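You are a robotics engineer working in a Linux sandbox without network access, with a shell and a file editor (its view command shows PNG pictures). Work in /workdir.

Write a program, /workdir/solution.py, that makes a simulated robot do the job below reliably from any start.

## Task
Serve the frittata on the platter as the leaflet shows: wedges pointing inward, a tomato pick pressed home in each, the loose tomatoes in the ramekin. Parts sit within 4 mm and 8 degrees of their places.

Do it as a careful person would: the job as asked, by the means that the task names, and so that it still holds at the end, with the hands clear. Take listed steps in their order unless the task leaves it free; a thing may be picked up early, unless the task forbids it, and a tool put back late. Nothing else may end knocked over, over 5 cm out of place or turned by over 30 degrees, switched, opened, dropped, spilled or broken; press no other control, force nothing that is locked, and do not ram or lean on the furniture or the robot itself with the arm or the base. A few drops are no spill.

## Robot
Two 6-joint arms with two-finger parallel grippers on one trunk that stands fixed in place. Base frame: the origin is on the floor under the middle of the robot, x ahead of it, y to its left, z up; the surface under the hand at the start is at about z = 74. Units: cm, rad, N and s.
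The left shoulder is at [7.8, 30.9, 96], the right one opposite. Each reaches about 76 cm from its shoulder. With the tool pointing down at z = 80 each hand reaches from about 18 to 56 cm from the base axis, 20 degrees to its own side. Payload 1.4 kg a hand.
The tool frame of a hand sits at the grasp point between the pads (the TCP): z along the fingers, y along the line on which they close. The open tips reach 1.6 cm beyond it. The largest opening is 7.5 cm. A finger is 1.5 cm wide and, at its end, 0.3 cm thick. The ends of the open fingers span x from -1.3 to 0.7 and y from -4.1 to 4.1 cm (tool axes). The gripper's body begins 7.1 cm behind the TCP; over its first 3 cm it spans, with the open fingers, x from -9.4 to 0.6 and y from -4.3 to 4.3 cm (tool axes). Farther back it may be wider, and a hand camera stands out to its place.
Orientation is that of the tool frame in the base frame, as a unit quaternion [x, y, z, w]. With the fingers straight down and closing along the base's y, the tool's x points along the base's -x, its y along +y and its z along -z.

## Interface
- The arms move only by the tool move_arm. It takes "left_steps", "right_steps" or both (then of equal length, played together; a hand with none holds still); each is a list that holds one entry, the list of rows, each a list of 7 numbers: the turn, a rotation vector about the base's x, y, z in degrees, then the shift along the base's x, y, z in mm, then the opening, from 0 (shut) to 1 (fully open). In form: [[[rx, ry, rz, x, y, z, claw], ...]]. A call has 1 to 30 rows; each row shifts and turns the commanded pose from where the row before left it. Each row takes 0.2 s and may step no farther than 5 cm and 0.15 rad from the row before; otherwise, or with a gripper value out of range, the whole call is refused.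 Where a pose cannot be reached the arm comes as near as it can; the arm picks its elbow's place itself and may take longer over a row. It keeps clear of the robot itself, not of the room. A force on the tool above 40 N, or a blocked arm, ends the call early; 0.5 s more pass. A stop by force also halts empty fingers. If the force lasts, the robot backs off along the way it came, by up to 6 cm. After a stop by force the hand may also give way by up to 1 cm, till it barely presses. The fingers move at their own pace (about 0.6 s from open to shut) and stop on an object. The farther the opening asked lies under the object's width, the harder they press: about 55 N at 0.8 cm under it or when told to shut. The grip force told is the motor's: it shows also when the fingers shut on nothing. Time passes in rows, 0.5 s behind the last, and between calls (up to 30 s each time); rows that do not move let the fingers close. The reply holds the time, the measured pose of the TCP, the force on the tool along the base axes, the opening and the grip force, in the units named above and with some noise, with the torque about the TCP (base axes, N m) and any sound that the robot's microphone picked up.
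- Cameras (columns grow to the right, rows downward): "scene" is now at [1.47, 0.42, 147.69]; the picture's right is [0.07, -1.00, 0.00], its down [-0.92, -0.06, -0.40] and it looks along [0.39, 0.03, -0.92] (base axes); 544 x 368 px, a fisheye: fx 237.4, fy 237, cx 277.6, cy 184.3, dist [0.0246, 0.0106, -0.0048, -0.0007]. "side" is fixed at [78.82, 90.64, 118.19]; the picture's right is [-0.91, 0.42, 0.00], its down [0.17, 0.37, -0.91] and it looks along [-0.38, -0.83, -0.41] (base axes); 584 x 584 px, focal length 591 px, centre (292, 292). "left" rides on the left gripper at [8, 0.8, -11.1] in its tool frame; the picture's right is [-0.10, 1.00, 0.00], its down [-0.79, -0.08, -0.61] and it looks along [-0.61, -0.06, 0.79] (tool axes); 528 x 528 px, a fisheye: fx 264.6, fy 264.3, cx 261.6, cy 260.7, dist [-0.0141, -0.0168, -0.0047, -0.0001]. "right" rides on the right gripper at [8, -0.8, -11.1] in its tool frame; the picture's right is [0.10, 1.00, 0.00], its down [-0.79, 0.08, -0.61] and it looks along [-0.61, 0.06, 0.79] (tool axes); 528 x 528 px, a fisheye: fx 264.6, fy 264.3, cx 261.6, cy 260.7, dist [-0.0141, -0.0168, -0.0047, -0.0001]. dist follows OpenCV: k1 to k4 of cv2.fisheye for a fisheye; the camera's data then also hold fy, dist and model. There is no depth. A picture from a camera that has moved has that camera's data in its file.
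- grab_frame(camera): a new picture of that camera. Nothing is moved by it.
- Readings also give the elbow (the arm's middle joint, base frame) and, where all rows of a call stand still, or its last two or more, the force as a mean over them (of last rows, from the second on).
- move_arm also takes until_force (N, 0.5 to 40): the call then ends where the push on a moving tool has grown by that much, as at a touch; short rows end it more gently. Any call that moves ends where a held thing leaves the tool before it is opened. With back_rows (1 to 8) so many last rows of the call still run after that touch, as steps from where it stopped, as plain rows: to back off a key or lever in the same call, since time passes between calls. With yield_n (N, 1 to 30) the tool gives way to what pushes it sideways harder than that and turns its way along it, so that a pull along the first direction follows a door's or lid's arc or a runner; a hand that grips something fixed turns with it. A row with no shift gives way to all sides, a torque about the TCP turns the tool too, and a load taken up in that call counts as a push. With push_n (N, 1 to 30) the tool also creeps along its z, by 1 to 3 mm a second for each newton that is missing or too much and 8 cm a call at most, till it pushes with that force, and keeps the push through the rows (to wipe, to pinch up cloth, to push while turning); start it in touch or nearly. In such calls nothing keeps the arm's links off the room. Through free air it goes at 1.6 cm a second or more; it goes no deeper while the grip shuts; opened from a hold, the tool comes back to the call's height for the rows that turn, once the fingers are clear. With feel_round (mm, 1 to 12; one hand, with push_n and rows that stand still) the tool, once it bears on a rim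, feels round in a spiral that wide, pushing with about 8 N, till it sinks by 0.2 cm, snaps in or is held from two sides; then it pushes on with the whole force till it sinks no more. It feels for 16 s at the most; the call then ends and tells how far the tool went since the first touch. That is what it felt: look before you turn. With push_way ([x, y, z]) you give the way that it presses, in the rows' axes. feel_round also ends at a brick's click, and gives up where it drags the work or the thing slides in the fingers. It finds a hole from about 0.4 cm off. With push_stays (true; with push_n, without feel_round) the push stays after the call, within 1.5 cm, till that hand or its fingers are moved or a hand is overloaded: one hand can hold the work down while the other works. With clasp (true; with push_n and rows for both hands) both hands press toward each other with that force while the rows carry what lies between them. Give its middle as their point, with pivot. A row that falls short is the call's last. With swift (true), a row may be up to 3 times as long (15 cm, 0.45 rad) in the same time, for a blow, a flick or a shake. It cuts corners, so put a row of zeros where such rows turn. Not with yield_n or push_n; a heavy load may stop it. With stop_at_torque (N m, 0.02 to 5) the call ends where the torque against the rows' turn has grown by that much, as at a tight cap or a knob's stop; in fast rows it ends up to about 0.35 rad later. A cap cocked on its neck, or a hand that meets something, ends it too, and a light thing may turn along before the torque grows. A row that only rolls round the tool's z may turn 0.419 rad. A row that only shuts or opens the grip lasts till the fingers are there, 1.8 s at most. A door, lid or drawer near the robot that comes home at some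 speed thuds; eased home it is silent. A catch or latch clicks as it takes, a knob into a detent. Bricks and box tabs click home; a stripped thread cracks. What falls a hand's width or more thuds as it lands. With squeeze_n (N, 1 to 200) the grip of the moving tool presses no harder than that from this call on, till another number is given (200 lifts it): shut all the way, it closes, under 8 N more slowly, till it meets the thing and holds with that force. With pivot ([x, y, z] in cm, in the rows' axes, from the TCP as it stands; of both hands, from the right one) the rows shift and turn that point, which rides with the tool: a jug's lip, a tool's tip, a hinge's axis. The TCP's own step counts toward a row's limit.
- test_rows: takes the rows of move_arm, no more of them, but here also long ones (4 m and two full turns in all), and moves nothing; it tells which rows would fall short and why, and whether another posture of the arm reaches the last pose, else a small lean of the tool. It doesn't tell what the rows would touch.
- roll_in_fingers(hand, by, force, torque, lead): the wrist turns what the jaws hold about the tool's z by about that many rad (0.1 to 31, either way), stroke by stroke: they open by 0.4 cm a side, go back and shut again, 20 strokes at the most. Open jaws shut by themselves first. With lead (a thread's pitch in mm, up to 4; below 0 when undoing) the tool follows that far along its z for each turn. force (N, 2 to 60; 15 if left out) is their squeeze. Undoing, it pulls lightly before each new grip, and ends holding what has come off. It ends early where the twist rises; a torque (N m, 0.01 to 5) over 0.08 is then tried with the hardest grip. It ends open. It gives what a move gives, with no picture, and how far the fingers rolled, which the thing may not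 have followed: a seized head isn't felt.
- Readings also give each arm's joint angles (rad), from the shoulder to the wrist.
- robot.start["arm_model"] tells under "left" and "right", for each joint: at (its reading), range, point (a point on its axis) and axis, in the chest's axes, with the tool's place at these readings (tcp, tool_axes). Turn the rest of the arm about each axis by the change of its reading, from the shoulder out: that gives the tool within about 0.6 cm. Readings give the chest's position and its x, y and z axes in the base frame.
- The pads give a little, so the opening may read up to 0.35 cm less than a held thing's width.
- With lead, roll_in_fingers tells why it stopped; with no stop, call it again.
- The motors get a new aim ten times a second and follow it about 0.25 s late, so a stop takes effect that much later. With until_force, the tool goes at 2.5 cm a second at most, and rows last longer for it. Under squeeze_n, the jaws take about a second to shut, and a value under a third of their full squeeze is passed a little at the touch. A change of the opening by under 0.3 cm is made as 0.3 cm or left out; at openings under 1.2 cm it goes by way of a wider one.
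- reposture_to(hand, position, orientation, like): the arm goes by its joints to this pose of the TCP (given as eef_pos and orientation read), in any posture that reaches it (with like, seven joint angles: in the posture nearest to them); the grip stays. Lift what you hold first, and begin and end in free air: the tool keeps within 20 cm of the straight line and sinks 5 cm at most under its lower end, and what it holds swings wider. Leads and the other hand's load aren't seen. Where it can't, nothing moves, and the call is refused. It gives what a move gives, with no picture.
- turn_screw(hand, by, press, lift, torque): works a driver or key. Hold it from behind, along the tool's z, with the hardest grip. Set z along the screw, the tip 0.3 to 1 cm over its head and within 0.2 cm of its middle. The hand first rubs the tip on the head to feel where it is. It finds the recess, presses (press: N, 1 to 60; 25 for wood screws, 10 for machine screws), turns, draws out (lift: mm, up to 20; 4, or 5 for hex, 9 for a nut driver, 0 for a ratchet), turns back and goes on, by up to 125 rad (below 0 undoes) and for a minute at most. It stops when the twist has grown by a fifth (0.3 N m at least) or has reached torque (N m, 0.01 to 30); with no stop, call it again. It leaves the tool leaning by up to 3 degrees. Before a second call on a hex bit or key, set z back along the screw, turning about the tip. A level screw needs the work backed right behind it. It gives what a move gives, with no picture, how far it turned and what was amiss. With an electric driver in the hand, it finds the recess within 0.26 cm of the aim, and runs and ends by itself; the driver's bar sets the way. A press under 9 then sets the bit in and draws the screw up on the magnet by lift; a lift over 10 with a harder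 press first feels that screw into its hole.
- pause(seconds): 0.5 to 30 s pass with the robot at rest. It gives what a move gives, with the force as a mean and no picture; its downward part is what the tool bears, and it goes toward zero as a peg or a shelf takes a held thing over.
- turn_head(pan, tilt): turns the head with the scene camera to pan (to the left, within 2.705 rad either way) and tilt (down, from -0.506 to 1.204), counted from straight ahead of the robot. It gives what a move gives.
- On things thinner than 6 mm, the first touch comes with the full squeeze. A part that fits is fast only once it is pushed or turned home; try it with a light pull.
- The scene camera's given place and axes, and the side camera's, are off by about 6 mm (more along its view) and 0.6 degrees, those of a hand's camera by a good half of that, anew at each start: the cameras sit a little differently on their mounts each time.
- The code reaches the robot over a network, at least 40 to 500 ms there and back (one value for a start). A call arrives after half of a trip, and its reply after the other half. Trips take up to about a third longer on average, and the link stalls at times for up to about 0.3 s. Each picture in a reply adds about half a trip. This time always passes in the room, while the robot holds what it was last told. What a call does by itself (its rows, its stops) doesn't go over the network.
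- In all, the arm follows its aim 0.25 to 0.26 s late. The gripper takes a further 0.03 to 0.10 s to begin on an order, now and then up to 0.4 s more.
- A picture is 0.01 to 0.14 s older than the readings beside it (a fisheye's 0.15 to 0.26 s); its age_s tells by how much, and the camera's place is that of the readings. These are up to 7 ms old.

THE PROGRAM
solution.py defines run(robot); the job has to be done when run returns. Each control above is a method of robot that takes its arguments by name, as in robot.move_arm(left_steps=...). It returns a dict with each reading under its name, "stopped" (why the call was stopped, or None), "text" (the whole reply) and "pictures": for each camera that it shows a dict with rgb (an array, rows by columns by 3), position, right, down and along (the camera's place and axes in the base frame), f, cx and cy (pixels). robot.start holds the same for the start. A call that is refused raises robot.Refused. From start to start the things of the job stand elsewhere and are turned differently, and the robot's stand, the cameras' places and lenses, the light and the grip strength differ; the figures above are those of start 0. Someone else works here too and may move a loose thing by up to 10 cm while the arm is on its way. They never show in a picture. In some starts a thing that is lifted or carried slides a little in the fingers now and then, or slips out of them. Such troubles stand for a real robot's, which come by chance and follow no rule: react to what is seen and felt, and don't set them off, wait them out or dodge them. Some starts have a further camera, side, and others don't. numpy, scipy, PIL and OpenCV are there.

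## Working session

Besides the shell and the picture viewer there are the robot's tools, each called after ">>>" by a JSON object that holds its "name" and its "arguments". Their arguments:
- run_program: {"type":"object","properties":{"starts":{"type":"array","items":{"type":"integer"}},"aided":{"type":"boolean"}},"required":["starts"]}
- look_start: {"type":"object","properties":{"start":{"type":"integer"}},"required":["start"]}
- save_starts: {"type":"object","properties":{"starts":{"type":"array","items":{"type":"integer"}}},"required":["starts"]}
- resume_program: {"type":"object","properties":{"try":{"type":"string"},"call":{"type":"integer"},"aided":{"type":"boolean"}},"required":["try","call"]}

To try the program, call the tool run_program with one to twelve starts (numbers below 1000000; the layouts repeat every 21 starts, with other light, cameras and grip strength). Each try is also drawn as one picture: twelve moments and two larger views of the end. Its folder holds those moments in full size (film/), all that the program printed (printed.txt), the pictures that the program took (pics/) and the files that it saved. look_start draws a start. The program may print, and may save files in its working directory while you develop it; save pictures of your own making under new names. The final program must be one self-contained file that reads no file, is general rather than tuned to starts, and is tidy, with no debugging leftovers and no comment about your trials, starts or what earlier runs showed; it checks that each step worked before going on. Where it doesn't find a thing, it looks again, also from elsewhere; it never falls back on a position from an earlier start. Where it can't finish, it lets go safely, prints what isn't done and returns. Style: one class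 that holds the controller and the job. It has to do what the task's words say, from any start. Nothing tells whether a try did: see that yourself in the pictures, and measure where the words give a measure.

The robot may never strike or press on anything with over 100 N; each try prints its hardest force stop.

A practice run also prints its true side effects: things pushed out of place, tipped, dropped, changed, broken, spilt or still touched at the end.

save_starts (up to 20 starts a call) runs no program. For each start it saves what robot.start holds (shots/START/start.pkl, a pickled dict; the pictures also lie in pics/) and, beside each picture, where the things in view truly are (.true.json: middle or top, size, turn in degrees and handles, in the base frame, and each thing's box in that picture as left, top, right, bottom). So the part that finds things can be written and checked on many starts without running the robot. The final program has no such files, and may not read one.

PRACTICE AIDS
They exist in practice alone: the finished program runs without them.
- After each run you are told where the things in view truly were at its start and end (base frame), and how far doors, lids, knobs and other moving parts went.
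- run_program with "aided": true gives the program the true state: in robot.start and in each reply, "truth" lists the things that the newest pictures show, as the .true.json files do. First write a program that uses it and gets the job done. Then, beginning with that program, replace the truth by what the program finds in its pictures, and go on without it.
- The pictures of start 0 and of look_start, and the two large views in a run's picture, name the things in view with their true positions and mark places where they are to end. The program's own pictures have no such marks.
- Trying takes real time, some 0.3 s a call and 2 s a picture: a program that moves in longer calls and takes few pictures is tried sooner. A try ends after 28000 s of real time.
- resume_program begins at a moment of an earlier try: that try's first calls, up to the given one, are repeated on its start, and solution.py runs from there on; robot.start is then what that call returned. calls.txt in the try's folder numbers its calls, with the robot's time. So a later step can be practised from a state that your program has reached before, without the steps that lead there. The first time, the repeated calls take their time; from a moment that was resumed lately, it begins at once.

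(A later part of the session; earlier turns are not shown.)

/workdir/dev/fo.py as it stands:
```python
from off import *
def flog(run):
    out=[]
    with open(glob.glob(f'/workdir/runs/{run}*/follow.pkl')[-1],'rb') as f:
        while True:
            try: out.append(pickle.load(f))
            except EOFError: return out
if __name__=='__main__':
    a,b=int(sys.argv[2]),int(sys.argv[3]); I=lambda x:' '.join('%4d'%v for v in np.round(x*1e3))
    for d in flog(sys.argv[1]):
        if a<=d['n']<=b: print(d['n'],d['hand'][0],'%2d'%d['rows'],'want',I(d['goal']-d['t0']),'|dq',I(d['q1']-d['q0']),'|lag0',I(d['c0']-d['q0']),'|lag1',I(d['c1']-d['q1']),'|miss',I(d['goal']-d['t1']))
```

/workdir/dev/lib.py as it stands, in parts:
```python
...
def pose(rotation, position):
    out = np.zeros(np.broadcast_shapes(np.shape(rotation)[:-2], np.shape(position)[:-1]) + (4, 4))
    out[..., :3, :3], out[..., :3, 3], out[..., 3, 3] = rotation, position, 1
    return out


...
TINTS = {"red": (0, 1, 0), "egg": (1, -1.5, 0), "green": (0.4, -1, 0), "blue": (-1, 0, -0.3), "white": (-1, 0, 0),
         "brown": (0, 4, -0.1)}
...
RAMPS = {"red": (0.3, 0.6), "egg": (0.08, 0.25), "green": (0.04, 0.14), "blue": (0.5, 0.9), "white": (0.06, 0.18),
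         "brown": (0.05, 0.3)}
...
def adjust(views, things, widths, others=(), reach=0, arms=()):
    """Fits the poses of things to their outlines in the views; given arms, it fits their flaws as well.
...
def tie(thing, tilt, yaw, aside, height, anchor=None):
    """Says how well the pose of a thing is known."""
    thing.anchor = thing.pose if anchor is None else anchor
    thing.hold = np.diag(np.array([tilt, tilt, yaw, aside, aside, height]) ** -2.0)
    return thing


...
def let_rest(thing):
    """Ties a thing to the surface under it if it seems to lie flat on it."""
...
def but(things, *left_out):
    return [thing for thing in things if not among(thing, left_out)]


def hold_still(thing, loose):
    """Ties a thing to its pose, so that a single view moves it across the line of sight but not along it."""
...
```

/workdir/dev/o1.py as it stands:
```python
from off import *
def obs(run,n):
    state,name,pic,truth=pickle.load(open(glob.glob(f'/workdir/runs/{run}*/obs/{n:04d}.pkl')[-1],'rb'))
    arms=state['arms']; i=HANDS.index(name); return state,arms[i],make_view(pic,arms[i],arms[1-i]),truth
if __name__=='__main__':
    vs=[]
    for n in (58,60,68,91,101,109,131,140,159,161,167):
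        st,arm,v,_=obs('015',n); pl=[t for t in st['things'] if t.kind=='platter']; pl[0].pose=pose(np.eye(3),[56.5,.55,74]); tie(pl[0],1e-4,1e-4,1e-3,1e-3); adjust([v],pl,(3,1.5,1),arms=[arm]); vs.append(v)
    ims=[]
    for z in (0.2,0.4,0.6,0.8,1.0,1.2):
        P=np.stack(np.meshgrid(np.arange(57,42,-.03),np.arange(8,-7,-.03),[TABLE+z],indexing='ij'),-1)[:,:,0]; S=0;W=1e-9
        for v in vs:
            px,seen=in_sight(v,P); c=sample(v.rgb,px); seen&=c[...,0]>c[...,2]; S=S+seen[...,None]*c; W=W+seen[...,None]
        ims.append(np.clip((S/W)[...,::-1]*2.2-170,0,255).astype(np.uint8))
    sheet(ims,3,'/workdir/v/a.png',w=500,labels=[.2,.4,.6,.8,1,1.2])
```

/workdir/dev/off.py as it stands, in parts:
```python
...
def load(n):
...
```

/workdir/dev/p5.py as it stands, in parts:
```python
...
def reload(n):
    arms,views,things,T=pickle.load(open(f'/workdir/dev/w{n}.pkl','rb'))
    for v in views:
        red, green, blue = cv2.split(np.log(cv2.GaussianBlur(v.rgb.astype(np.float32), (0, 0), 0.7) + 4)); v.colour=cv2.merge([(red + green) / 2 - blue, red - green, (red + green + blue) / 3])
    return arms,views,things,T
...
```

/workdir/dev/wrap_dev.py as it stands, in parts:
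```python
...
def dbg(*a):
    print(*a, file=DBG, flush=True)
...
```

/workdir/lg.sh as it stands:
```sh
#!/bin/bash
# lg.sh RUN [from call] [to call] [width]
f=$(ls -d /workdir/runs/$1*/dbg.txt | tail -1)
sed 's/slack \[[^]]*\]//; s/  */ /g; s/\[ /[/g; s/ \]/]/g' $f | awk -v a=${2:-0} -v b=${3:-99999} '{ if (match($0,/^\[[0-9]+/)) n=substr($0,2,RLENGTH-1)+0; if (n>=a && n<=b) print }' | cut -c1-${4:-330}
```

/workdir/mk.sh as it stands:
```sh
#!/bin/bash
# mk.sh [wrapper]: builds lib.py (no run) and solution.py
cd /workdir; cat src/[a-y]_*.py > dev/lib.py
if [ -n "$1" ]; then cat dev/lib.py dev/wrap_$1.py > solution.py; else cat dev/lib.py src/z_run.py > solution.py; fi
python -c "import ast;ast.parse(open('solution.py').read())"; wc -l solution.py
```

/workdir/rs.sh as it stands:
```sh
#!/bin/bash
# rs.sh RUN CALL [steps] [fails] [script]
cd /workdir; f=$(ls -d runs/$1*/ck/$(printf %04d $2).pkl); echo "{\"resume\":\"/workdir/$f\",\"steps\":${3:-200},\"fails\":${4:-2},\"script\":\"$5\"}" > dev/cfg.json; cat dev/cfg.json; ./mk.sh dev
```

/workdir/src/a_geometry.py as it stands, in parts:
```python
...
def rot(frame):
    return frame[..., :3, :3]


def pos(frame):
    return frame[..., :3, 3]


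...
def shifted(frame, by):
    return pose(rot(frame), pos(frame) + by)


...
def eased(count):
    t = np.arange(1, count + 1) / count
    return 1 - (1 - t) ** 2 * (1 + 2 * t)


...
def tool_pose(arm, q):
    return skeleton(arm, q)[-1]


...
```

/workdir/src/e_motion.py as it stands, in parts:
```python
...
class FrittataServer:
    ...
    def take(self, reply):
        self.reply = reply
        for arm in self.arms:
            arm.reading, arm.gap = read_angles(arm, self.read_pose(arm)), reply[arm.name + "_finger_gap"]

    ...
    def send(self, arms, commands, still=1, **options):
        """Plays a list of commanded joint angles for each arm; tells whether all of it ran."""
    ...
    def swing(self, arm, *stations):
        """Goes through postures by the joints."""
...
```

>>> {"name": "resume_program", "arguments": {"try": "015_start0", "call": 48, "aided": true}}

```text
start 0: the program ran to its end; ended at 459 s after 145 calls; force stops 1, the hardest at 40 N; side effects: none; picture: runs/019_start0/film.png
truly, at the start (base frame, cm): serving platter middle [56.5, 1.0, 74.8], turned -90.0 degrees; salad ramekin middle [66.4, -20.9, 75.7], turned -93.0 degrees; salad tomato middle [32.6, 2.7, 75.2], turned 36.0 degrees; salad tomato middle [58.1, -42.7, 75.2], turned -22.0 degrees; salad tomato middle [44.0, -23.8, 75.8], turned 71.0 degrees; salad tomato middle [34.3, -22.5, 75.2], turned -154.0 degrees; frittata wedge middle [59.6, 46.8, 75.3], turned -39.0 degrees; frittata wedge middle [36.0, 16.8, 75.3], turned 3.0 degrees; frittata wedge middle [47.2, 22.0, 76.5], turned 0.0 degrees; frittata wedge middle [44.1, 40.5, 76.5], turned 3.0 degrees; frittata wedge middle [60.4, 30.0, 76.5], turned 180.0 degrees; frittata wedge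 middle [50.1, 31.3, 76.5], turned 103.0 degrees; tomato pick middle [36.0, -4.1, 75.2], turned 122.0 degrees; tomato pick middle [74.5, -30.0, 75.2], turned -27.0 degrees; tomato pick middle [31.9, -41.7, 75.2], turned -117.0 degrees; tomato pick middle [45.3, -43.2, 75.2], turned 87.0 degrees
truly, at the end (base frame, cm): serving platter middle [56.5, 1.0, 74.8], turned -90.0 degrees; salad ramekin middle [56.5, 0.9, 76.5], turned -73.0 degrees; salad tomato middle [56.6, 2.1, 76.3], turned -16.0 degrees; salad tomato middle [54.3, 0.7, 76.4], turned 49.0 degrees; salad tomato middle [58.5, 0.2, 76.4], turned 91.0 degrees; salad tomato middle [56.4, -1.0, 76.4], turned 158.0 degrees; frittata wedge middle [59.6, 46.8, 75.3], turned -39.0 degrees; frittata wedge middle [36.0, 16.8, 75.3], turned 3.0 degrees; frittata wedge middle [47.2, 22.0, 76.5], turned 0.0 degrees; frittata wedge middle [44.1, 40.5, 76.5], turned 3.0 degrees; frittata wedge middle [60.4, 30.0, 76.5], turned 180.0 degrees; frittata wedge middle [50.1, 31.3, 76.5], turned 103.0 degrees; tomato pick middle [36.0, -4.1, 75.2], turned 122.0 degrees; tomato pick middle [74.5, -30.0, 75.2], turned -27.0 degrees; tomato pick middle [31.9, -41.7, 75.2], turned -117.0 degrees; tomato pick middle [45.3, -43.2, 75.2], turned 87.0 degrees
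trying again: stopped in row 6 (right hand): the held thing left the tool; the commanded pose is now the measured one
trying again: the ramekin is not where it was
trying again: stopped in row 7 (right hand): the force on the tool passed its limit at 40 N (the readings are from after the stop); the commanded pose is now the measured one
trying again: a pose was out of reach
trying again: no free way for the right arm
trying again: no free way for the right arm
calls 193 {'ramekin': 1, 'tomato': 3, 'wedge': 0, 'pick': 0} real 268
```

```bash
cd /workdir && ./lg.sh 019 0 9999 260 | grep -v "release\|SET_DOWN\|STEP"
```

```text
[48 0s] TAKE right ramekin [66.41 -21.42 73.95] gap 2.6 cost 0.0 ybt [60. -15. 23.] at [-3.79 -0.38 2.19]
[50 125s] obs r | ramekin [66.33 -21.71 73.99] -35.7 d[-0.12 -0.05 -0. -0.08 -0.28 0.04] m0.81/81 true [66.4, -20.9, 75.7] -93.0/0
[51 129s] settle r 1 [0.03 -0.1 0.13]
[55 138s] settle r 4 [-0.16 0.03 -0.66]
[57 142s] fingers 0.0 [(0.31, 26.3)]
[58 142s] obs r | ramekin [66.57 -22.24 73.99] -35.7 d[-0.01 -0.04 0. 0.24 -0.53 0.] m0.88/68 true [66.8, -21.2, 75.9] -95.0/2
 TEXT 59 stopped in row 6 (right hand): the held thing left the tool; the commanded pose is now the measured one
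[59 146s] PRINT trying again: stopped in row 6 (right hand): the held thing left the tool; the commanded pose is now the measured one
[59 146s] RECOVER
[59 146s] LAY_ASIDE
[62 154s] obs r | HELD [1.56 -3.19 4.46] d[-0.31 0.09 0.1 -0. -0.01 -0.] m0.00/69 b23 true [66.4, -21.4, 75.7] -93.0/0
[65 162s] settle r 2 [0.09 0.06 0.12]
[66 165s] settle r 0 [-0.08 0.07 -0.03]
[67 166s] fingers 1.9 [(1.88, 0.0)]
[69 168s] obs r | ramekin [33.08 -14.07 73.89] 23.6 d[0. 0. 0. 0. 0. 0.] m0.04/81 true [66.4, -21.4, 75.7] -93.0/0
[69 168s] PRINT trying again: the ramekin is not where it was
[69 168s] RECOVER
[70 172s] SEEK
[76 184s] TAKE right ramekin [67.23 -21.67 73.72] gap 2.6 cost 0.0 ybt [75. -15. 22.] at [-3.73 0.93 2.12]
[78 191s] obs r | ramekin [66.8 -21.94 73.4] -0.0 d[-0.08 0.21 0. -0.43 -0.27 -0.32] m0.72/81 true [66.4, -21.4, 75.7] -93.0/0
[80 197s] settle r 2 [-0.16 -0.02 -0.75]
 TEXT 81 stopped in row 7 (right hand): the force on the tool passed its limit at 40 N (the readings are from after the stop); the commanded pose is now the measured one
[81 199s] PRINT trying again: stopped in row 7 (right hand): the force on the tool passed its limit at 40 N (the readings are from after the stop); the commanded pose is now the measured one
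[81 199s] RECOVER
[82 202s] TAKE right ramekin [66.8 -21.94 73.4] gap 2.6 cost 1.5 ybt [60. -15. 23.] at [-3.36 1.85 2.14]
[84 204s] obs r | ramekin [66.65 -22.2 73.57] 0.0 d[0.8 -1.68 0. -0.14 -0.26 0.17] m0.79/81 true [66.6, -21.4, 75.7] -94.0/0
[86 210s] settle r 2 [0.03 -0.01 0.39]
[90 220s] settle r 4 [-0.08 -0.06 0.3]
[92 223s] fingers 0.0 [(0.42, 17.9)]
[93 223s] obs r | ramekin [66.58 -22.16 74.01] 0.0 d[0.64 -0.16 0. -0.08 0.03 0.45] m0.89/62 true [66.7, -21.6, 75.9] -95.0/3
[97 236s] obs r | platter [56.46 0.48 74.] 0.3 d[-0.06 -0.32 0.25 -0.11 -0.07 0.01] m0.84/64 true [56.5, 1.0, 74.8] -90.0/0 | HELD [1.27 -3.11 3.36] d[-1.2 1.02 -1.28 0.27 0.09 0.19] m0.90/62 b25 true [56.1, 0.7, 79.5] -75.0/2
[99 239s] obs r | platter [56.45 0.49 74.] 0.4 d[0. 0. 0.1 -0.01 0. -0.] m0.76/67 true [56.5, 1.0, 74.8] -90.0/0 | HELD [1.27 -3.06 3.43] d[1.38 -0.58 0.34 -0.01 0.05 0.07] m0.81/64 b24 true [56.2, 0.8, 77.5] -76.0/2
[101 245s] settle r 2 [-0.05 -0.19 -0.13]
[105 254s] settle r 3 [-0.06 -0.08 -0.37]
[106 256s] fingers 2.2 [(2.21, 0.0)]
[108 258s] obs r | platter [56.49 0.54 74.] -0.2 d[0. -0. -0.63 0.04 0.05 -0.] m0.93/76 true [56.5, 1.0, 74.8] -90.0/0 | ramekin [56.66 0.4 74.82] 20.9 d[-0.21 0.43 0. 0.15 -0.16 -0.25] m0.81/67 true [56.6, 1.0, 76.5] -74.0/0
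[108 258s] TAKE right tomato [32.54 2.32 75.24] gap 3.9 cost 0.0 ybt [140. 0. 15.] at [0. 0. -0.]
[110 264s] obs r | tomato [32.41 2.46 75.19] -53.4 d[0. 0. -0. -0.13 0.14 -0.05] m1.00/36 true [32.6, 2.7, 75.2] 36.0/0
[112 270s] settle r 2 [-0.04 0.03 0.06]
[116 279s] settle r 4 [0.28 0.22 0.39]
[118 283s] fingers 0.0 [(2.04, 5.5)]
[119 283s] obs r | tomato [32.06 2.17 75.19] -53.4 d[0. -0. 0. -0.35 -0.28 -0.] m1.00/18 true [32.2, 2.4, 75.3] 35.0/17
[122 292s] obs r | ramekin [56.66 0.4 74.82] 20.9 d[0. 0. 0. 0. 0. 0.] m0.67/69 true [56.6, 1.0, 76.5] -74.0/0 | HELD [-0.09 -0.14 0.78] d[0. -0. 0. 0.04 0.01 0.04] m0.89/18 b-7 true [56.7, 2.2, 82.5] -21.0/41
[124 296s] obs r | ramekin [56.66 0.4 74.82] 20.9 d[0. 0. 0. 0. 0. 0.] m0.60/47 true [56.6, 1.0, 76.5] -74.0/0 | HELD [-0.13 -0.15 0.81] d[-0. 0.01 -0. -0.05 -0.01 0.03] m0.89/18 b-7 true [56.5, 2.4, 79.4] -21.0/41
[126 302s] settle r 2 [0.04 -0.02 -0.07]
[129 309s] settle r 2 [0.01 0.01 0.06]
[130 310s] fingers 3.2 [(3.25, 0.1)]
[132 313s] obs r | ramekin [56.66 0.4 74.82] 20.9 d[0. 0. 0. 0. 0. 0.] m0.69/71 true [56.6, 1.0, 76.5] -74.0/0 | tomato [56.61 1.63 76.38] -89.9 d[0. 0. -0. -0.04 -0.51 -0.01] m0.97/36 true [56.5, 2.1, 76.3] -20.0/41
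[132 313s] TAKE right tomato [44.05 -24.33 75.88] gap 3.9 cost 0.3 ybt [-50. 0. 0.] at [-0. 0. -0.]
[135 324s] obs r | tomato [43.94 -24.32 75.98] 38.0 d[-0. -0. 0. -0.11 0.01 0.1] m1.00/36 true [44.0, -23.8, 75.8] 71.0/31
[136 328s] settle r 1 [0.1 0.09 0.17]
[140 337s] settle r 4 [-0.09 0.09 0.17]
[142 340s] fingers 0.0 [(2.3, 2.7)]
[143 340s] obs r | tomato [43.8 -24.4 75.98] 38.0 d[0. -0. 0. -0.14 -0.08 -0.] m1.00/24 true [44.0, -23.8, 75.8] 71.0/31
[146 349s] obs r | ramekin [56.66 0.4 74.82] 20.9 d[0. 0. 0. 0. 0. 0.] m0.72/78 true [56.6, 1.0, 76.5] -74.0/0 | HELD [0.18 -0.15 0.87] d[0. 0. 0. -0.02 0.02 0.1] m1.00/24 b5 true [58.7, 0.6, 81.8] 90.0/67
[148 354s] obs r | ramekin [56.66 0.4 74.82] 20.9 d[0. 0. 0. 0. 0. 0.] m0.78/51 true [56.6, 1.0, 76.5] -74.0/0 | HELD [0.19 -0.11 0.91] d[0. 0. 0. 0. 0.04 0.04] m0.92/24 b5 true [58.3, 0.4, 78.8] 90.0/67
[149 357s] settle r 1 [0.1 0.09 0.1]
[150 359s] settle r 0 [0.03 0.11 0.14]
[151 360s] fingers 3.0 [(3.0, 0.1)]
[153 363s] obs r | ramekin [56.66 0.4 74.82] 20.9 d[0. 0. 0. 0. 0. 0.] m0.77/73 true [56.5, 0.9, 76.5] -73.0/0 | tomato [58.68 -0.31 76.39] 63.0 d[0. 0. 0. 0.36 -0.14 0.] m1.00/33 true [58.5, 0.2, 76.4] 91.0/67
[153 363s] TAKE right tomato [34.24 -22.97 75.22] gap 3.9 cost 0.0 ybt [100. 0. 15.] at [0. 0. -0.]
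[155 371s] obs r | tomato [34.28 -22.93 75.18] 39.0 d[-0. 0. 0. 0.04 0.04 -0.04] m1.00/36 true [34.3, -22.5, 75.2] -154.0/0
[156 374s] settle r 1 [-0.05 -0.04 0.07]
[157 376s] settle r 1 [-0.02 -0.11 -0.04]
[159 380s] fingers 0.0 [(2.32, 1.6)]
[160 380s] obs r | tomato [34.19 -22.88 75.19] 39.0 d[-0. 0. -0. -0.09 0.05 0.] m1.00/23 true [34.2, -22.5, 75.2] -154.0/0
[163 390s] obs r | ramekin [56.66 0.4 74.82] 20.9 d[0. 0. 0. 0. 0. 0.] m0.81/57 true [56.5, 0.9, 76.5] -73.0/0 | HELD [-0.03 -0.12 0.94] d[0. -0. 0. -0. -0.01 0.03] m1.00/23 b22 true [56.6, -0.9, 82.4] 157.0/22
[165 395s] obs r | ramekin [56.66 0.4 74.82] 20.9 d[0. 0. 0. 0. 0. 0.] m0.73/41 true [56.5, 0.9, 76.5] -73.0/0 | HELD [-0.06 -0.08 0.97] d[-0. -0. -0. -0.03 0.03 0.04] m1.00/23 b22 true [56.5, -1.0, 79.4] 158.0/22
[167 401s] settle r 2 [-0.06 -0.04 0.05]
[170 408s] settle r 2 [0.04 -0.05 0.1]
[171 409s] fingers 3.0 [(3.02, 0.0)]
[173 412s] obs r | ramekin [56.66 0.4 74.82] 20.9 d[0. 0. 0. 0. 0. 0.] m0.79/56 true [56.5, 0.9, 76.5] -73.0/0 | tomato [56.37 -1.58 76.39] -7.0 d[0. -0. -0. -0.25 -0.28 -0.] m0.86/21 true [56.4, -1.0, 76.4] 158.0/22
[173 412s] TAKE right tomato [58.21 -43.39 75.18] gap 3.9 cost 0.1 ybt [-80. 0. 34.] at [-0. 0. -0.]
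[176 422s] obs r | tomato [58.11 -43.45 75.18] 23.2 d[-0. 0. 0. -0.1 -0.06 -0.] m1.00/36 true [58.1, -42.7, 75.2] -22.0/0
[177 425s] settle r 1 [0.04 -0.05 -0.11]
[179 429s] settle r 2 [0.01 0.04 0.11]
[181 433s] fingers 0.0 [(2.21, 7.5)]
[182 433s] obs r | tomato [57.95 -43.44 75.18] 23.2 d[-0. -0. 0. -0.16 0.01 0.] m1.00/19 true [58.0, -42.7, 75.2] -22.0/1
[185 442s] obs r | ramekin [56.66 0.4 74.82] 20.9 d[0. 0. 0. 0. 0. 0.] m0.79/77 true [56.5, 0.9, 76.5] -73.0/0 | HELD [-0.04 -0.13 0.67] d[0. -0. 0. 0.01 0.02 0.03] m1.00/20 b26 true [54.7, 1.2, 82.9] 48.0/2
[187 445s] obs r | ramekin [56.66 0.4 74.82] 20.9 d[0. 0. 0. 0. 0. 0.] m0.74/50 true [56.5, 0.9, 76.5] -73.0/0 | HELD [-0.01 -0.11 0.66] d[0. -0. 0. 0.03 0.02 -0.01] m1.00/20 b26 true [54.9, 0.9, 79.9] 48.0/2
[189 451s] settle r 2 [-0.39 -0.23 -0.16]
[191 456s] settle r 1 [-0.06 -0.09 0.01]
 TEXT 192 right hand out of reach, approached as far as the arm can: row 1 (row 1: the arm can't take that pose from this posture; short by 0.0 cm and 0.07 rad)
[192 458s] fingers 3.4 [(3.39, 0.2)]
 TEXT 193 right hand out of reach, approached as far as the arm can: row 3 (row 3: the arm can't take that pose from this posture; short by 1.1 cm and 0.0 rad)
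[193 459s] PRINT trying again: a pose was out of reach
[193 459s] RECOVER
[193 459s] TAKE right tomato [54.97 0.5 78.09] gap 3.9 cost 2.4 ybt [0. 0. 30.] at [-0. -0. -0.]
[193 459s] PRINT trying again: no free way for the right arm
[193 459s] RECOVER
[193 459s] TAKE right tomato [54.97 0.5 78.09] gap 3.9 cost 3.9 ybt [0. 0. 30.] at [-0. -0. -0.]
[193 459s] PRINT trying again: no free way for the right arm
```

```bash
cd /workdir/dev; python fo.py 019 50 55;python fo.py 019 78 81; python fo.py 019 112 116; python fo.py 019 185 194; python - <<'E'
from fo import *
n,d=pickle.load(open('/workdir/runs/019_start0/ck/0193.pkl','rb')); R=d['right']; print(R.low,R.high,R.reading,R.command,R.lag[24:],sep='\n')
for x in flog('019'):
    if x['n'] in(54,79,80,115,189,190,192): print(x['n'],x['q1'],x['c1'],x['F'])
E
grep -n "^ *1[89][0-9]" ../runs/019_start0/calls.txt | tail -8 | cut -c1-250
```

```text
50 r  6 want   -1   38   42  -71    5    3 |dq    2   44   32  -65    1    1 |lag0    6   41  -42   -9   19   14 |lag1    4   27   18  -24   22   17 |miss   -3   -6    9   -6    4    2
51 r  6 want   -3   17   27  -48    4    2 |dq  -11   20   15  -36    4    6 |lag0    4   27   18  -24   22   17 |lag1   -5   26   26  -34   18   11 |miss    2   -3   12  -12   -1   -4
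52 r  6 want    0    0    0    0    5   -9 |dq    0    0   14  -14    1  -12 |lag0   -5   26   26  -34   18   11 |lag1   -5   26   12  -21   22  -18 |miss    0    0  -14   14    4   -4
53 r  6 want    0    0    0    0    6   17 |dq   -1    3   -3    3    9   26 |lag0   -5   26   12  -21   22  -18 |lag1   -4   23   16  -24   16   12 |miss    1   -3    3   -3   -4   -1
54 r  6 want    0   -6    0    0   -4  -17 |dq    0  -30   20  -15  -10  -26 |lag0   -4   23   16  -24   16   12 |lag1   -5  -30   -5   -9  -17  -13 |miss    0   21  -20   15    4    2
78 r  6 want    2   13  100 -106    0    4 |dq    0   15   62  -69    4    4 |lag0   -4   41  -46   -3   18   17 |lag1   -4   33   40  -48   14   16 |miss    2   -2   38  -37   -4   -1
79 r  6 want    0   13    0    0    0   12 |dq   -1   -3    9   -8    4    1 |lag0   -4   33   40  -48   14   16 |lag1   -3   49   30  -39   10   26 |miss    1   16   -9    8   -4   11
80 r  6 want    3   25   46  -70   -9   -2 |dq    2   30   66  -84    1    5 |lag0   -3   49   30  -39   10   26 |lag1    0    0    0    0    0    0 |miss    7   -5  -21   14  -12   -7
81 r  6 want    0  -64  -56  120    0    0 |dq    0  -69  -51  130   -2   -2 |lag0    0    0    0    0    0    0 |lag1    0  -43  -22   13    2    2 |miss    0    1   -4   -5    2    2
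112 r  6 want    4   34    8  -36   -6   16 |dq    0   30    1  -32   -1   30 |lag0    4   26    3   -6  -16  -12 |lag1    5   26   13  -19  -17   12 |miss    4    4    6   -4   -5   -7
113 r  6 want    1    8    0    0    0  -15 |dq    1    5    5  -10   -3  -20 |lag0    5   26   13  -19  -17   12 |lag1    4   25    9   -9  -14  -13 |miss    0    3   -5   10    3   -2
114 r  6 want    1    0    0    7    0    8 |dq    0    5    2    7   -1   12 |lag0    4   25    9   -9  -14  -13 |lag1    3   20    6   26  -13   19 |miss    1   -5   -2    5    1    2
115 r  6 want    1   -6    0    0    0   -8 |dq    4   -3    5    1   -2  -14 |lag0    3   20    6   26  -13   19 |lag1    0  -41    1   25  -12  -13 |miss   -2   -6   -5   -1    2   -1
185 r  6 want   -3   20   82  -89   -1   -1 |dq  -11   21   75  -85    5    9 |lag0    3   52  -66   14   16   20 |lag1   -4   44  -20    0   11   11 |miss    2   -2    6   -3   -5   -9
187 r  6 want    0   19    0   -9    0  -11 |dq   -1   27   -3   -1    5  -16 |lag0   -5   43  -17   -1   14   13 |lag1   -3   34  -14   -7    9  -13 |miss    1   -8    3   -7   -5   -2
188 r  6 want    0    0  -11    0    0    5 |dq    0   15  -48   11    0   15 |lag0   -3   34  -14   -7    9  -13 |lag1   -3   19   -9  -17    9   16 |miss    0  -16   38  -11    0   -3
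189 r  6 want    3  -31   96  -63   -8   -4 |dq    9  -44  120  -75  -11  -12 |lag0   -3   19   -9  -17    9   16 |lag1    7  -36   -9   -9  -21  -10 |miss    0   11  -25   12    1    1
190 r  6 want    0    0    0   -9    0    0 |dq    1    3   -6   -7    1   -1 |lag0    7  -36   -9   -9  -21  -10 |lag1    6  -38   -2  -23  -22  -10 |miss   -1   -3    6   -1   -1    1
192 r  6 want    0  -24 -132  155    0    0 |dq   -1   44 -411  253    0    3 |lag0    0    0    0    0    0    0 |lag1    0    0    0    0    0    0 |miss    1  -68  281  -93    0   -3
[-2.58 -1.54 -0.21 -1.3  -1.54 -2.06]
[3.02 2.06 2.81 1.78 1.54 2.06]
[ 0.62  1.26  0.07  1.31 -0.37 -0.7 ]
[ 0.62  1.26  0.07  1.31 -0.37 -0.7 ]
[0. 0. 0. 0. 0. 0.]
54 [0.2  1.12 0.7  0.88 0.13 0.86] [0.2  1.09 0.7  0.87 0.12 0.85] [11.7, 2.2, -1.6]
79 [0.15 1.14 0.62 1.02 0.27 1.16] [0.15 1.19 0.65 0.98 0.28 1.19] [-2.0, 0.3, 9.5]
80 [0.15 1.17 0.69 0.93 0.27 1.17] [0.15 1.17 0.69 0.93 0.27 1.17] [0.8, 0.0, 3.1]
115 [0.88 0.82 1.32 1.05 0.26 1.56] [0.88 0.78 1.32 1.08 0.25 1.55] [3.9, 3.7, -3.5]
189 [ 0.63  1.21  0.49  1.07 -0.37 -0.7 ] [ 0.63  1.17  0.48  1.06 -0.39 -0.71] [9.1, 6.5, -2.0]
190 [ 0.63  1.21  0.48  1.06 -0.37 -0.7 ] [ 0.63  1.17  0.48  1.04 -0.39 -0.71] [6.2, 3.5, -2.1]
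192 [ 0.62  1.26  0.07  1.31 -0.37 -0.7 ] [ 0.62  1.26  0.07  1.31 -0.37 -0.7 ] [-1.7, -2.2, 2.0]
186:186 445.4 s move_arm
187:187 445.8 s grab_frame
188:188 448.6 s move_arm
189:189 451.0 s move_arm
190:190 453.3 s move_arm
191:191 455.7 s move_arm
192:192 457.6 s move_arm
193:193 459.2 s move_arm
```

```bash
cd /workdir/dev; python - <<'E'
from fo import *
for r in ('016','018','019'):
  for f in sorted(glob.glob(f'/workdir/runs/{r}_start0/ck/*.pkl')):
    n,d=pickle.load(open(f,'rb')); R=d['right']; print(r,n,R.lag[24:],R.lag[4:16].round(1))
E
grep -rh "out of reach" /workdir/runs/*/dbg.txt /workdir/runs/*/printed.txt | cut -c1-220 | sort | uniq -c | sort -rn | head
```

```text
016 48 [ 0.51  1.07 -0.35  4.2  -0.3  -3.3 ] [-3.4  7.1 -0.7  2.6 -0.9 11.9  0.1  1.6 -1.  18.6 -0.   3.1]
016 70 [  3.92   4.63   3.15  19.55  -9.9  -10.44] [-3.3  7.9 -0.6  2.5 -1.4 12.8  0.1  1.8 -1.2 20.6 -0.   3.2]
016 93 [-0.24  1.88 -0.21  1.63 -1.3  -2.01] [-3.9  7.3 -0.6  2.5 -2.  12.9  0.1  1.5 -2.3 18.8 -0.1  3.2]
016 106 [-0.48  1.7  -0.63  1.32 -1.41 -2.59] [-3.4  8.1 -0.7  2.5 -1.9 13.   0.1  1.4 -1.7 18.7 -0.1  3.1]
016 204 [ 0.19  0.41  0.14  1.87 -0.89 -1.02] [-2.2 10.1 -0.6  2.3 -2.1 12.3 -0.   1.5 -1.5 18.9 -0.1  3.1]
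016 221 [ 0.19  0.41  0.14  1.87 -0.89 -1.02] [-2.2 10.1 -0.6  2.3 -2.1 12.3 -0.   1.5 -1.5 18.9 -0.1  3.1]
016 240 [ 0.19  0.41  0.14  1.87 -0.89 -1.02] [-2.2 10.1 -0.6  2.3 -2.1 12.3 -0.   1.5 -1.5 18.9 -0.1  3.1]
016 261 [0. 0. 0. 0. 0. 0.] [-1.9 10.4 -0.6  2.3 -2.3 12.7 -0.   1.5 -1.6 19.  -0.1  3.1]
016 274 [0. 0. 0. 0. 0. 0.] [-1.9 10.4 -0.6  2.3 -2.3 12.7 -0.   1.5 -1.6 19.  -0.1  3.1]
018 48 [ 0.51  1.07 -0.35  4.2  -0.3  -3.3 ] [-3.4  7.1 -0.7  2.6 -0.9 11.9  0.1  1.6 -1.  18.6 -0.   3.1]
018 50 [ 1.03  1.15 -0.66  3.41 -0.11 -3.05] [-3.8  7.1 -0.7  2.7 -0.9 12.1  0.1  1.6 -1.  19.  -0.   3.1]
018 71 [ 1.47  0.53 -0.27  5.76 -0.46 -2.89] [-4.2  8.1 -0.7  2.5 -0.2 10.7  0.1  1.4 -1.1 18.7 -0.1  3.1]
018 94 [ 0.41  0.72 -0.4   3.45 -2.9  -4.3 ] [-3.4  8.5 -0.6  2.5 -0.6 11.2  0.1  1.4 -0.2 18.6 -0.1  3.1]
018 115 [ 0.47 -0.31 -1.59  1.6  -4.86 -2.26] [-3.   8.9 -0.7  2.5 -1.  11.2  0.   1.4  0.1 18.5 -0.2  3.2]
018 133 [ 0.61 -0.64 -0.77  3.83 -2.39 -1.97] [-2.5  9.2 -0.6  2.4 -1.4 10.8  0.1  1.5 -0.4 18.4 -0.2  3.3]
018 139 [ 0.92 -0.75 -0.61  2.51 -2.1  -2.08] [-2.2  9.3 -0.6  2.4 -1.5 10.8  0.1  1.5 -0.5 18.4 -0.2  3.3]
018 142 [ 0.74 -0.87 -0.83  2.48 -2.66 -2.37] [-2.4  9.2 -0.6  2.4 -1.4 10.8  0.1  1.5 -0.4 18.3 -0.2  3.3]
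018 163 [ 0.51 -0.59 -1.87  3.11 -1.47 -1.33] [-2.9  9.6 -0.5  2.3 -1.2 10.8  0.1  1.2  0.  18.2 -0.2  3.3]
018 184 [ 0.5  -0.19 -1.11  0.97 -1.47 -0.31] [-2.8 10.5 -0.5  2.2 -0.4 10.4  0.3  1.4 -1.3 19.  -0.2  3.4]
018 186 [ 0.77 -0.14 -1.05  0.45 -1.53 -0.01] [-2.7 10.5 -0.5  2.2 -0.4 10.3  0.3  1.4 -1.4 18.9 -0.2  3.4]
018 196 [0. 0. 0. 0. 0. 0.] [-2.1 10.4 -0.5  2.2 -0.6 10.3  0.3  1.4 -1.8 19.  -0.2  3.4]
019 48 [ 0.51  1.07 -0.35  4.2  -0.3  -3.3 ] [-3.4  7.1 -0.7  2.6 -0.9 11.9  0.1  1.6 -1.  18.6 -0.   3.1]
019 59 [0. 0. 0. 0. 0. 0.] [-4.4  9.8 -0.3  2.1 -0.3 12.2  0.2  1.7 -1.7 18.8 -0.   3.1]
019 69 [ 0.2   0.55 -0.75 -2.61  2.32 -2.33] [-4.4  9.1 -0.3  2.2 -0.3 12.3  0.2  1.6 -1.7 18.8 -0.   3.1]
019 81 [0. 0. 0. 0. 0. 0.] [-4.9  9.4 -0.3  2.2  0.8 11.8  0.2  1.7 -1.6 18.8 -0.   3.1]
019 108 [ 3.33  1.05  2.69 12.02 -8.25 -3.66] [-5.2  9.5 -0.4  2.1  0.9 11.7  0.2  1.5 -1.4 18.7 -0.   3.1]
019 132 [ 1.21  1.7   1.63  2.04 -3.93 -2.48] [-4.  10.  -0.5  2.1  0.8 12.1  0.1  1.3 -1.5 20.  -0.1  3.2]
019 153 [ 1.38  1.06  0.95  2.94 -5.12 -1.09] [-4.2  9.8 -0.5  2.2  0.5 12.1  0.1  1.1 -0.8 19.1 -0.2  3.4]
019 173 [ 1.58  1.08  1.5  -0.21 -6.66 -0.25] [-4.2 10.1 -0.5  2.2  0.  11.5  0.1  1.1 -0.4 18.6 -0.2  3.4]
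019 193 [0. 0. 0. 0. 0. 0.] [-3.7 10.1 -0.4  2.2  0.2 11.   0.2  1.1 -1.2 18.7 -0.2  3.5]
      1 trying again: a pose was out of reach
      1 [193 459s] PRINT trying again: a pose was out of reach
      1   TEXT 78.9 right hand out of reach, approached as far as the arm can: row 2 (row 2: the arm would meet the other arm; short by 2.3 cm and 0.07 rad)
      1   TEXT 51.3 right hand out of reach, approached as far as the arm can: row 2 (row 2: the arm would meet the other arm; short by 0.8 cm and 0.035 rad)
      1   TEXT 50.0 right hand out of reach, approached as far as the arm can: row 1 (row 1: the arm would meet the other arm; short by 0.5 cm and 0.017 rad)
      1   TEXT 48.8 right hand out of reach, approached as far as the arm can: row 1 (row 1: the arm would meet the other arm; short by 1.3 cm and 0.052 rad)
      1   TEXT 46.8 right hand out of reach, approached as far as the arm can: row 1 (row 1: the arm would meet the other arm; short by 2.3 cm and 0.035 rad)
      1   TEXT 43.9 left hand out of reach, approached as far as the arm can: row 13 (row 13: the arm would meet the other arm; short by 2.2 cm and 0.122 rad)
      1   TEXT 40.3 left hand out of reach, approached as far as the arm can: row 1 (row 1: the arm would meet the robot's body; short by 0.5 cm and 0.0 rad)
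      1   TEXT 152.7 right hand out of reach, approached as far as the arm can: row 1 (row 1: joint 6 at its end (1 is at the shoulder); short by 3.5 cm and 0.105 rad)
```

```bash
cd /workdir; cat > dev/s2.py <<'E'
R=s.right; I=lambda x:' '.join('%5d'%v for v in np.round(np.asarray(x)*1e3))
def J(): return np.array(s.reply['right_joint angles'])[[0,1,3,4,5,6]]
q=np.array([.63,1.12,.55,1.07,-.37,-.7]); s.swing(R,q); j0=J(); dbg('J',j0,R.reading)
sg=np.array([1,1,1,1,1,1.]); off=None
def show(tag):
    dbg(tag,'cmd',I(R.command),'|lag',I(R.command-R.reading),'|J-read',I(abs(J())-abs(R.reading)),'|J',I(J()))
show('start')
nul=np.array([0,-.5,1,-.5,0,0])
for k in (1,1,1,1,1,1,-1,-1,-1,-1,-1,-1,-1,-1,-1,-1,1,1,1,1):
    s.send([R],[R.command+np.outer(eased(6),k*.04*nul)]); show('null %+d'%k)
for j,a in ((1,-.03),(1,-.03),(1,-.01),(1,-.01),(1,-.01),(1,.04),(1,.04),(1,.01),(1,.01),(5,.03),(5,-.03),(4,.03),(4,-.03),(3,.04),(3,.01),(3,.01),(3,-.04),(3,-.02),(3,-.01),(3,-.01)):
    s.send([R],[R.command+np.outer(eased(6),a*np.eye(6)[j])]); show('j%d %+.2f'%(j,a))
for _ in range(3): s.send([R],[[]]); show('zero    ')
T=tool_pose(R,R.command); T=shifted(T,-R.flaws[24:])
try:
    s.take(s.robot.reposture_to(hand='right',position=pos(T).tolist(),orientation=Rotation.from_matrix(rot(T)).as_quat().tolist(),like=list(s.reply['right_joint angles']))); show('repost  '); dbg(s.reply['text'][:300],s.reply['clock'])
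except Exception as e: dbg('ERR',e)
for k in (1,1,-1,-1):
    s.send([R],[R.command+np.outer(eased(6),k*.08*nul)]); show('null %+d'%k)
E
./rs.sh 019 173 1 1 /workdir/dev/s2.py
```

```text
{"resume":"/workdir/runs/019_start0/ck/0173.pkl","steps":1,"fails":1,"script":"/workdir/dev/s2.py"}
2020 solution.py
```

>>> {"name": "resume_program", "arguments": {"try": "019_start0", "call": 173}}

```text
start 0: the program ran to its end; ended at 527 s after 49 calls; force stops 0; side effects: none; picture: runs/020_start0/film.png
truly, at the start (base frame, cm): serving platter middle [56.5, 1.0, 74.8], turned -90.0 degrees; salad ramekin middle [66.4, -20.9, 75.7], turned -93.0 degrees; salad tomato middle [32.6, 2.7, 75.2], turned 36.0 degrees; salad tomato middle [58.1, -42.7, 75.2], turned -22.0 degrees; salad tomato middle [44.0, -23.8, 75.8], turned 71.0 degrees; salad tomato middle [34.3, -22.5, 75.2], turned -154.0 degrees; frittata wedge middle [59.6, 46.8, 75.3], turned -39.0 degrees; frittata wedge middle [36.0, 16.8, 75.3], turned 3.0 degrees; frittata wedge middle [47.2, 22.0, 76.5], turned 0.0 degrees; frittata wedge middle [44.1, 40.5, 76.5], turned 3.0 degrees; frittata wedge middle [60.4, 30.0, 76.5], turned 180.0 degrees; frittata wedge middle [50.1, 31.3, 76.5], turned 103.0 degrees; tomato pick middle [36.0, -4.1, 75.2], turned 122.0 degrees; tomato pick middle [74.5, -30.0, 75.2], turned -27.0 degrees; tomato pick middle [31.9, -41.7, 75.2], turned -117.0 degrees; tomato pick middle [45.3, -43.2, 75.2], turned 87.0 degrees
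truly, at the end (base frame, cm): serving platter middle [56.5, 1.0, 74.8], turned -90.0 degrees; salad ramekin middle [33.2, -14.3, 75.7], turned -37.0 degrees; salad tomato middle [32.1, 2.8, 75.2], turned 38.0 degrees; salad tomato middle [58.1, -42.7, 75.2], turned -22.0 degrees; salad tomato middle [43.8, -23.9, 75.8], turned 74.0 degrees; salad tomato middle [57.1, -1.0, 76.0], turned 146.0 degrees; frittata wedge middle [59.6, 46.8, 75.3], turned -39.0 degrees; frittata wedge middle [36.0, 16.8, 75.3], turned 3.0 degrees; frittata wedge middle [47.2, 22.0, 76.5], turned 0.0 degrees; frittata wedge middle [44.1, 40.5, 76.5], turned 3.0 degrees; frittata wedge middle [60.4, 30.0, 76.5], turned 180.0 degrees; frittata wedge middle [50.1, 31.3, 76.5], turned 103.0 degrees; tomato pick middle [36.0, -4.1, 75.2], turned 122.0 degrees; tomato pick middle [74.5, -30.0, 75.2], turned -27.0 degrees; tomato pick middle [31.9, -41.7, 75.2], turned -117.0 degrees; tomato pick middle [45.3, -43.2, 75.2], turned 87.0 degrees
calls 222 {'ramekin': 1, 'tomato': 2, 'wedge': 0, 'pick': 0} real 56
```

```bash
cd /workdir; cut -c1-150 runs/020_start0/dbg.txt
```

```text
J [0.64 1.21 0.68 0.95 1.96 0.71] [ 0.64  1.2   0.44  1.19 -0.39 -0.71]
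start cmd   646  1139   524  1134  -396  -721 |lag     9   -64    82   -54   -10   -11 |J-read     0     4   233  -233  1569     0 |J   637  1206   67
null +1 cmd   646  1119   564  1114  -396  -721 |lag     8   -75    97   -66    -7    -7 |J-read    -1     5   231  -234  1571     0 |J   637  1199   
null +1 cmd   646  1099   604  1094  -396  -721 |lag     7   -95   109   -89    -6    -6 |J-read     0     2   238  -241  1570    -1 |J   639  1196   
null +1 cmd   646  1079   644  1074  -396  -721 |lag     8  -109    94   -81    -8    -7 |J-read     1     2   235  -237  1572     0 |J   639  1190   
null +1 cmd   646  1059   684  1054  -396  -721 |lag     7  -119    99   -79    -6    -8 |J-read     0     2   235  -236  1570     0 |J   639  1180   
null +1 cmd   646  1039   724  1034  -396  -721 |lag     7  -123   103   -70    -5    -8 |J-read     0     1   238  -237  1571     2 |J   639  1162   
null +1 cmd   646  1019   764  1014  -396  -721 |lag     6  -127    95   -76    -3    -2 |J-read     0    -2   243  -244  1570    -2 |J   639  1143   
null -1 cmd   646  1039   724  1034  -396  -721 |lag     6  -108    57   -57    -3    -2 |J-read    -1    -1   242  -243  1570    -3 |J   639  1145   
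null -1 cmd   646  1059   684  1054  -396  -721 |lag     6   -90    53   -43    -4    -2 |J-read     1    -1   242  -242  1571    -2 |J   641  1148   
null -1 cmd   646  1079   644  1074  -396  -721 |lag     6   -71    44   -38    -5    -3 |J-read     1     2   239  -239  1572     1 |J   641  1152   
null -1 cmd   646  1099   604  1094  -396  -721 |lag     5   -63    71   -54    -3    -2 |J-read     0    -5   249  -246  1570     0 |J   641  1157   
null -1 cmd   646  1119   564  1114  -396  -721 |lag     5   -64    85   -59    -2    -1 |J-read     0     0   242  -241  1569    -1 |J   641  1182   
null -1 cmd   646  1139   524  1134  -396  -721 |lag     5   -59    76   -57    -4    -3 |J-read     0     0   241  -242  1571     1 |J   641  1197   
null -1 cmd   646  1159   484  1154  -396  -721 |lag     5   -68    94   -66    -4    -3 |J-read     0    -4   245  -244  1571     1 |J   641  1223   
null -1 cmd   646  1179   444  1174  -396  -721 |lag     4   -78   116   -76    -2    -1 |J-read     0    -2   246  -243  1569    -1 |J   641  1255   
null -1 cmd   646  1199   404  1194  -396  -721 |lag     4   -75   105   -70    -4    -3 |J-read     1     2   235  -238  1571     0 |J   642  1276   
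null -1 cmd   646  1219   364  1214  -396  -721 |lag     5   -88   137   -88    -4    -3 |J-read     1     0   241  -239  1571     1 |J   642  1307   
null +1 cmd   646  1199   404  1194  -396  -721 |lag     4   -88   135   -83    -4    -3 |J-read     1     6   225  -230  1571     1 |J   642  1293   
null +1 cmd   646  1179   444  1174  -396  -721 |lag     4  -100   131   -99    -2    -3 |J-read     0    -1   243  -242  1571     1 |J   642  1278   
null +1 cmd   646  1159   484  1154  -396  -721 |lag     3  -113   125  -101    -1    -1 |J-read     0     0   243  -243  1570    -1 |J   642  1271   
null +1 cmd   646  1139   524  1134  -396  -721 |lag     3  -125   120   -99    -2    -2 |J-read    -1     0   242  -242  1571    -1 |J   642  1264   
j1 -0.03 cmd   646  1109   524  1134  -396  -721 |lag     4  -141   117   -96    -4    -3 |J-read     0     0   241  -240  1573     1 |J   642  1250  
j1 -0.03 cmd   646  1079   524  1134  -396  -721 |lag     4  -126    93   -81    -3    -2 |J-read     0     3   234  -236  1572     0 |J   642  1208  
j1 -0.01 cmd   646  1069   524  1134  -396  -721 |lag     4  -129    92   -84    -3    -3 |J-read     0     1   238  -239  1570     1 |J   641  1199  
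j1 -0.01 cmd   646  1059   524  1134  -396  -721 |lag     4  -128    88   -83    -4    -1 |J-read     0     2   238  -240  1572     1 |J   642  1189  
j1 -0.01 cmd   646  1049   524  1134  -396  -721 |lag     5  -127    84   -79    -3    -2 |J-read     0     4   232  -236  1572     0 |J   641  1180  
j1 +0.04 cmd   646  1089   524  1134  -396  -721 |lag     4   -96    98   -85    -3    -2 |J-read     1    -1   241  -240  1572     2 |J   642  1183  
j1 +0.04 cmd   646  1129   524  1134  -396  -721 |lag     4   -51    83   -70    -1    -1 |J-read     0     2   238  -239  1570     1 |J   642  1182  
j1 +0.01 cmd   646  1139   524  1134  -396  -721 |lag     2   -44    79   -67     0     0 |J-read    -2     2   234  -236  1569     0 |J   642  1185  
j1 +0.01 cmd   646  1149   524  1134  -396  -721 |lag     4   -59    94   -78    -1     0 |J-read     0    -4   247  -245  1570     0 |J   642  1204  
j5 +0.03 cmd   646  1149   524  1134  -396  -691 |lag     3   -71    98   -79     0    20 |J-read    -1    -2   244  -243  1569    -2 |J   642  1218  
j5 -0.03 cmd   646  1149   524  1134  -396  -721 |lag     3   -78   113   -77     0    -6 |J-read     0     2   237  -237  1571     1 |J   642  1229  
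j4 +0.03 cmd   646  1149   524  1134  -366  -721 |lag     3   -74   103   -73    26    -3 |J-read    -1     3   235  -237  1571     1 |J   642  1225  
j4 -0.03 cmd   646  1149   524  1134  -396  -721 |lag     3   -70    88   -69    -1    -2 |J-read     0     2   235  -238  1570     0 |J   642  1220  
j3 +0.04 cmd   646  1149   524  1174  -396  -721 |lag     4   -81   109   -68    -1    -1 |J-read     0    -5   248  -245  1572    -3 |J   642  1225  
j3 +0.01 cmd   646  1149   524  1184  -396  -721 |lag     2   -70    85   -44     0    -4 |J-read     0     4   234  -235  1571     0 |J   644  1222  
j3 +0.01 cmd   646  1149   524  1194  -396  -721 |lag     3   -81   107   -64     0    -3 |J-read     0    -5   248  -246  1571    -1 |J   642  1225  
j3 -0.04 cmd   646  1149   524  1154  -396  -721 |lag     4   -79   103   -99     0    -2 |J-read     0    -1   240  -241  1571     0 |J   642  1227  
j3 -0.02 cmd   646  1149   524  1134  -396  -721 |lag     5   -78   101  -101    -2    -2 |J-read     0     0   240  -240  1573     0 |J   641  1227  
j3 -0.01 cmd   646  1149   524  1124  -396  -721 |lag     3   -75   106   -90     1    -2 |J-read    -1     1   240  -238  1570     0 |J   642  1225  
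j3 -0.01 cmd   646  1149   524  1114  -396  -721 |lag     3   -76   106   -93    -1    -2 |J-read     0     0   238  -238  1572     0 |J   642  1225  
zero     cmd   646  1149   524  1114  -396  -721 |lag     3   -75   105   -92    -1    -2 |J-read     0     1   237  -239  1572    -1 |J   642  1225  
zero     cmd   646  1149   524  1114  -396  -721 |lag     4   -75   103   -91    -1    -2 |J-read     0     1   235  -238  1572     0 |J   642  1225  
zero     cmd   646  1149   524  1114  -396  -721 |lag     3   -74   101   -90    -1    -2 |J-read     0     4   233  -237  1572    -1 |J   642  1227  
repost   cmd   646  1149   524  1114  -396  -721 |lag     2   -54     9   -31    -1    -2 |J-read    -1    -2   246  -244  1570     0 |J   642  1201  
clock: 517.5
left_eef_pos: [28.3, 35.88, 97.25]
left_orientation: [-0.012, 1.0, -0.01, -0.011]
left_ft_force: [0.2, 0.0, -0.7]
left_wrist_torque: [0.02, 0.0, -0.01]
left_finger_gap: 7.5
left_gripper_force: 0.0
left_joint angles: [-0.229, 0.03, 0.0, 1.827, 1.309, 1.557, -0.206]
left_elbow: [8.7, 30.5 517.5
null +1 cmd   646  1109   604  1074  -396  -721 |lag     3   -45    14   -15    -1    -2 |J-read    -1     3   236  -236  1570     0 |J   642  1157   
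null +1 cmd   646  1069   684  1034  -396  -721 |lag     3   -44    17   -21    -2    -2 |J-read     1    -1   241  -240  1571    -1 |J   644  1112   
null -1 cmd   646  1109   604  1074  -396  -721 |lag     3    -8   -31    16     0    -3 |J-read    -1     0   238  -238  1569     1 |J   642  1117   
null -1 cmd   646  1149   524  1114  -396  -721 |lag     2    22   -20    18    -1    -2 |J-read     1    -1   243  -243  1570     0 |J   644  1126   
```

```bash
cd /workdir/dev && cat > o4.py <<'E'
from o1 import *
from p5 import reload
import lib
data=[obs('016',n) for n in (70,82,86,93,104,106)]; far=[obs('019',n) for n in (50,58,78,84)]
W=[reload(n) for n in (0,3,7,10,13,17)]
for tint,ramp in (((-1,0,0),(.4,.65)),((-1,0,-.3),(.5,.9)),((-1,0,-.3),(.4,.58)),((-1,0,-.15),(.35,.52)),((-1,0,0),(.3,.45))):
  lib.TINTS['blue'],lib.RAMPS['blue']=tint,ramp; out=[]
  for d in data:
    st,arm,v,tr=copy.deepcopy(d); things=st['things']; oth=[]
    if arm.load: arm.load.pose=v.tool@arm.held; oth=[arm.load]
    w=[t for t in things if t.kind=='ramekin'][0]; pl=things[0]
    adjust([v],[let_rest(w)],(5,2.5),but(things,w)+oth,20)
    S=adjust([v],[hold_still(t,t is w) for t in things],(4,2,1.2),oth,arms=[arm])
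    out.append('%s %.2f'%((pos(w.pose)-pos(pl.pose))[:2],w.match))
  print(tint,ramp,*out,sep='|'); out=[]
  for d in far:
    st,arm,v,tr=copy.deepcopy(d); things=st['things']; w=[t for t in things if t.kind=='ramekin'][0]; w.pose=pose(np.eye(3),[*pos(w.pose)[:2],74])
    adjust([v],[let_rest(w)],(5,2.5,1.2),but(things,w),20); m=w.match; adjust([v],[tie(w,.003,.003,3,3)],(3,1.2,1),but(things,w)); out.append('z%.2f m%.2f'%(w.pose[2,3]-74,m))
  for arms,views,things,T in W:
    w=copy.deepcopy([t for t in things if t.kind=='ramekin'][0]); oth=[t for t in things if t.kind!='ramekin']
    adjust(views,[tie(w,.003,.003,3,3)],(3,1.2,1),oth); out.append('Z%.2f m%.2f'%(w.pose[2,3]-74,w.match))
  print('     ',*out,sep='|')
E
python o4.py
```

```text
(-1, 0, 0)|(0.4, 0.65)|[ 0.22 -0.14] 0.85|[ 0.11 -0.06] 0.79|[ 0.11 -0.2 ] 0.69|[ 0.1  -0.11] 0.77|[ 0.23 -0.19] 0.65|[-0.15 -0.23] 0.40
     |z-0.07 m0.57|z-0.00 m0.74|z-0.06 m0.63|z-0.06 m0.62|Z-0.09 m0.86|Z-0.05 m0.86|Z-0.11 m0.92|Z-0.14 m0.70|Z-0.04 m0.81|Z-0.07 m0.86
(-1, 0, -0.3)|(0.5, 0.9)|[ 0.22 -0.13] 0.78|[ 0.08 -0.06] 0.77|[ 0.03 -0.18] 0.68|[ 0.08 -0.13] 0.76|[ 0.25 -0.21] 0.70|[ 0.21 -0.24] 0.51
     |z-0.06 m0.79|z-0.03 m0.90|z-0.05 m0.84|z-0.05 m0.81|Z-0.12 m0.93|Z-0.05 m0.93|Z-0.13 m0.95|Z-0.15 m0.77|Z-0.06 m0.92|Z-0.10 m0.93
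(-1, 0, -0.3)|(0.4, 0.58)|[ 0.17 -0.23] 0.80|[ 0.08 -0.06] 0.77|[ 0.13 -0.19] 0.73|[ 0.09 -0.12] 0.75|[ 0.24 -0.2 ] 0.70|[ 0.23 -0.23] 0.52
     |z-0.06 m0.77|z0.16 m0.88|z-0.07 m0.77|z-0.05 m0.75|Z-0.11 m0.93|Z-0.05 m0.93|Z-0.13 m0.94|Z-0.11 m0.78|Z-0.06 m0.91|Z-0.08 m0.91
(-1, 0, -0.15)|(0.35, 0.52)|[ 0.19 -0.17] 0.80|[ 0.09 -0.06] 0.76|[ 0.11 -0.19] 0.71|[ 0.1  -0.12] 0.75|[ 0.24 -0.2 ] 0.70|[ 0.28 -0.11] 0.36
     |z-0.05 m0.72|z0.16 m0.83|z-0.07 m0.73|z-0.05 m0.77|Z-0.10 m0.91|Z-0.05 m0.90|Z-0.11 m0.94|Z-0.11 m0.76|Z-0.04 m0.88|Z-0.07 m0.91
(-1, 0, 0)|(0.3, 0.45)|[ 0.22 -0.13] 0.85|[ 0.11 -0.06] 0.79|[ 0.12 -0.19] 0.74|[ 0.11 -0.11] 0.73|[ 0.24 -0.19] 0.64|[ 0.04 -0.37] 0.27
     |z-0.05 m0.59|z0.18 m0.74|z-0.06 m0.63|z-0.05 m0.63|Z-0.08 m0.87|Z-0.05 m0.87|Z-0.10 m0.93|Z-0.12 m0.71|Z-0.03 m0.82|Z-0.05 m0.87
```

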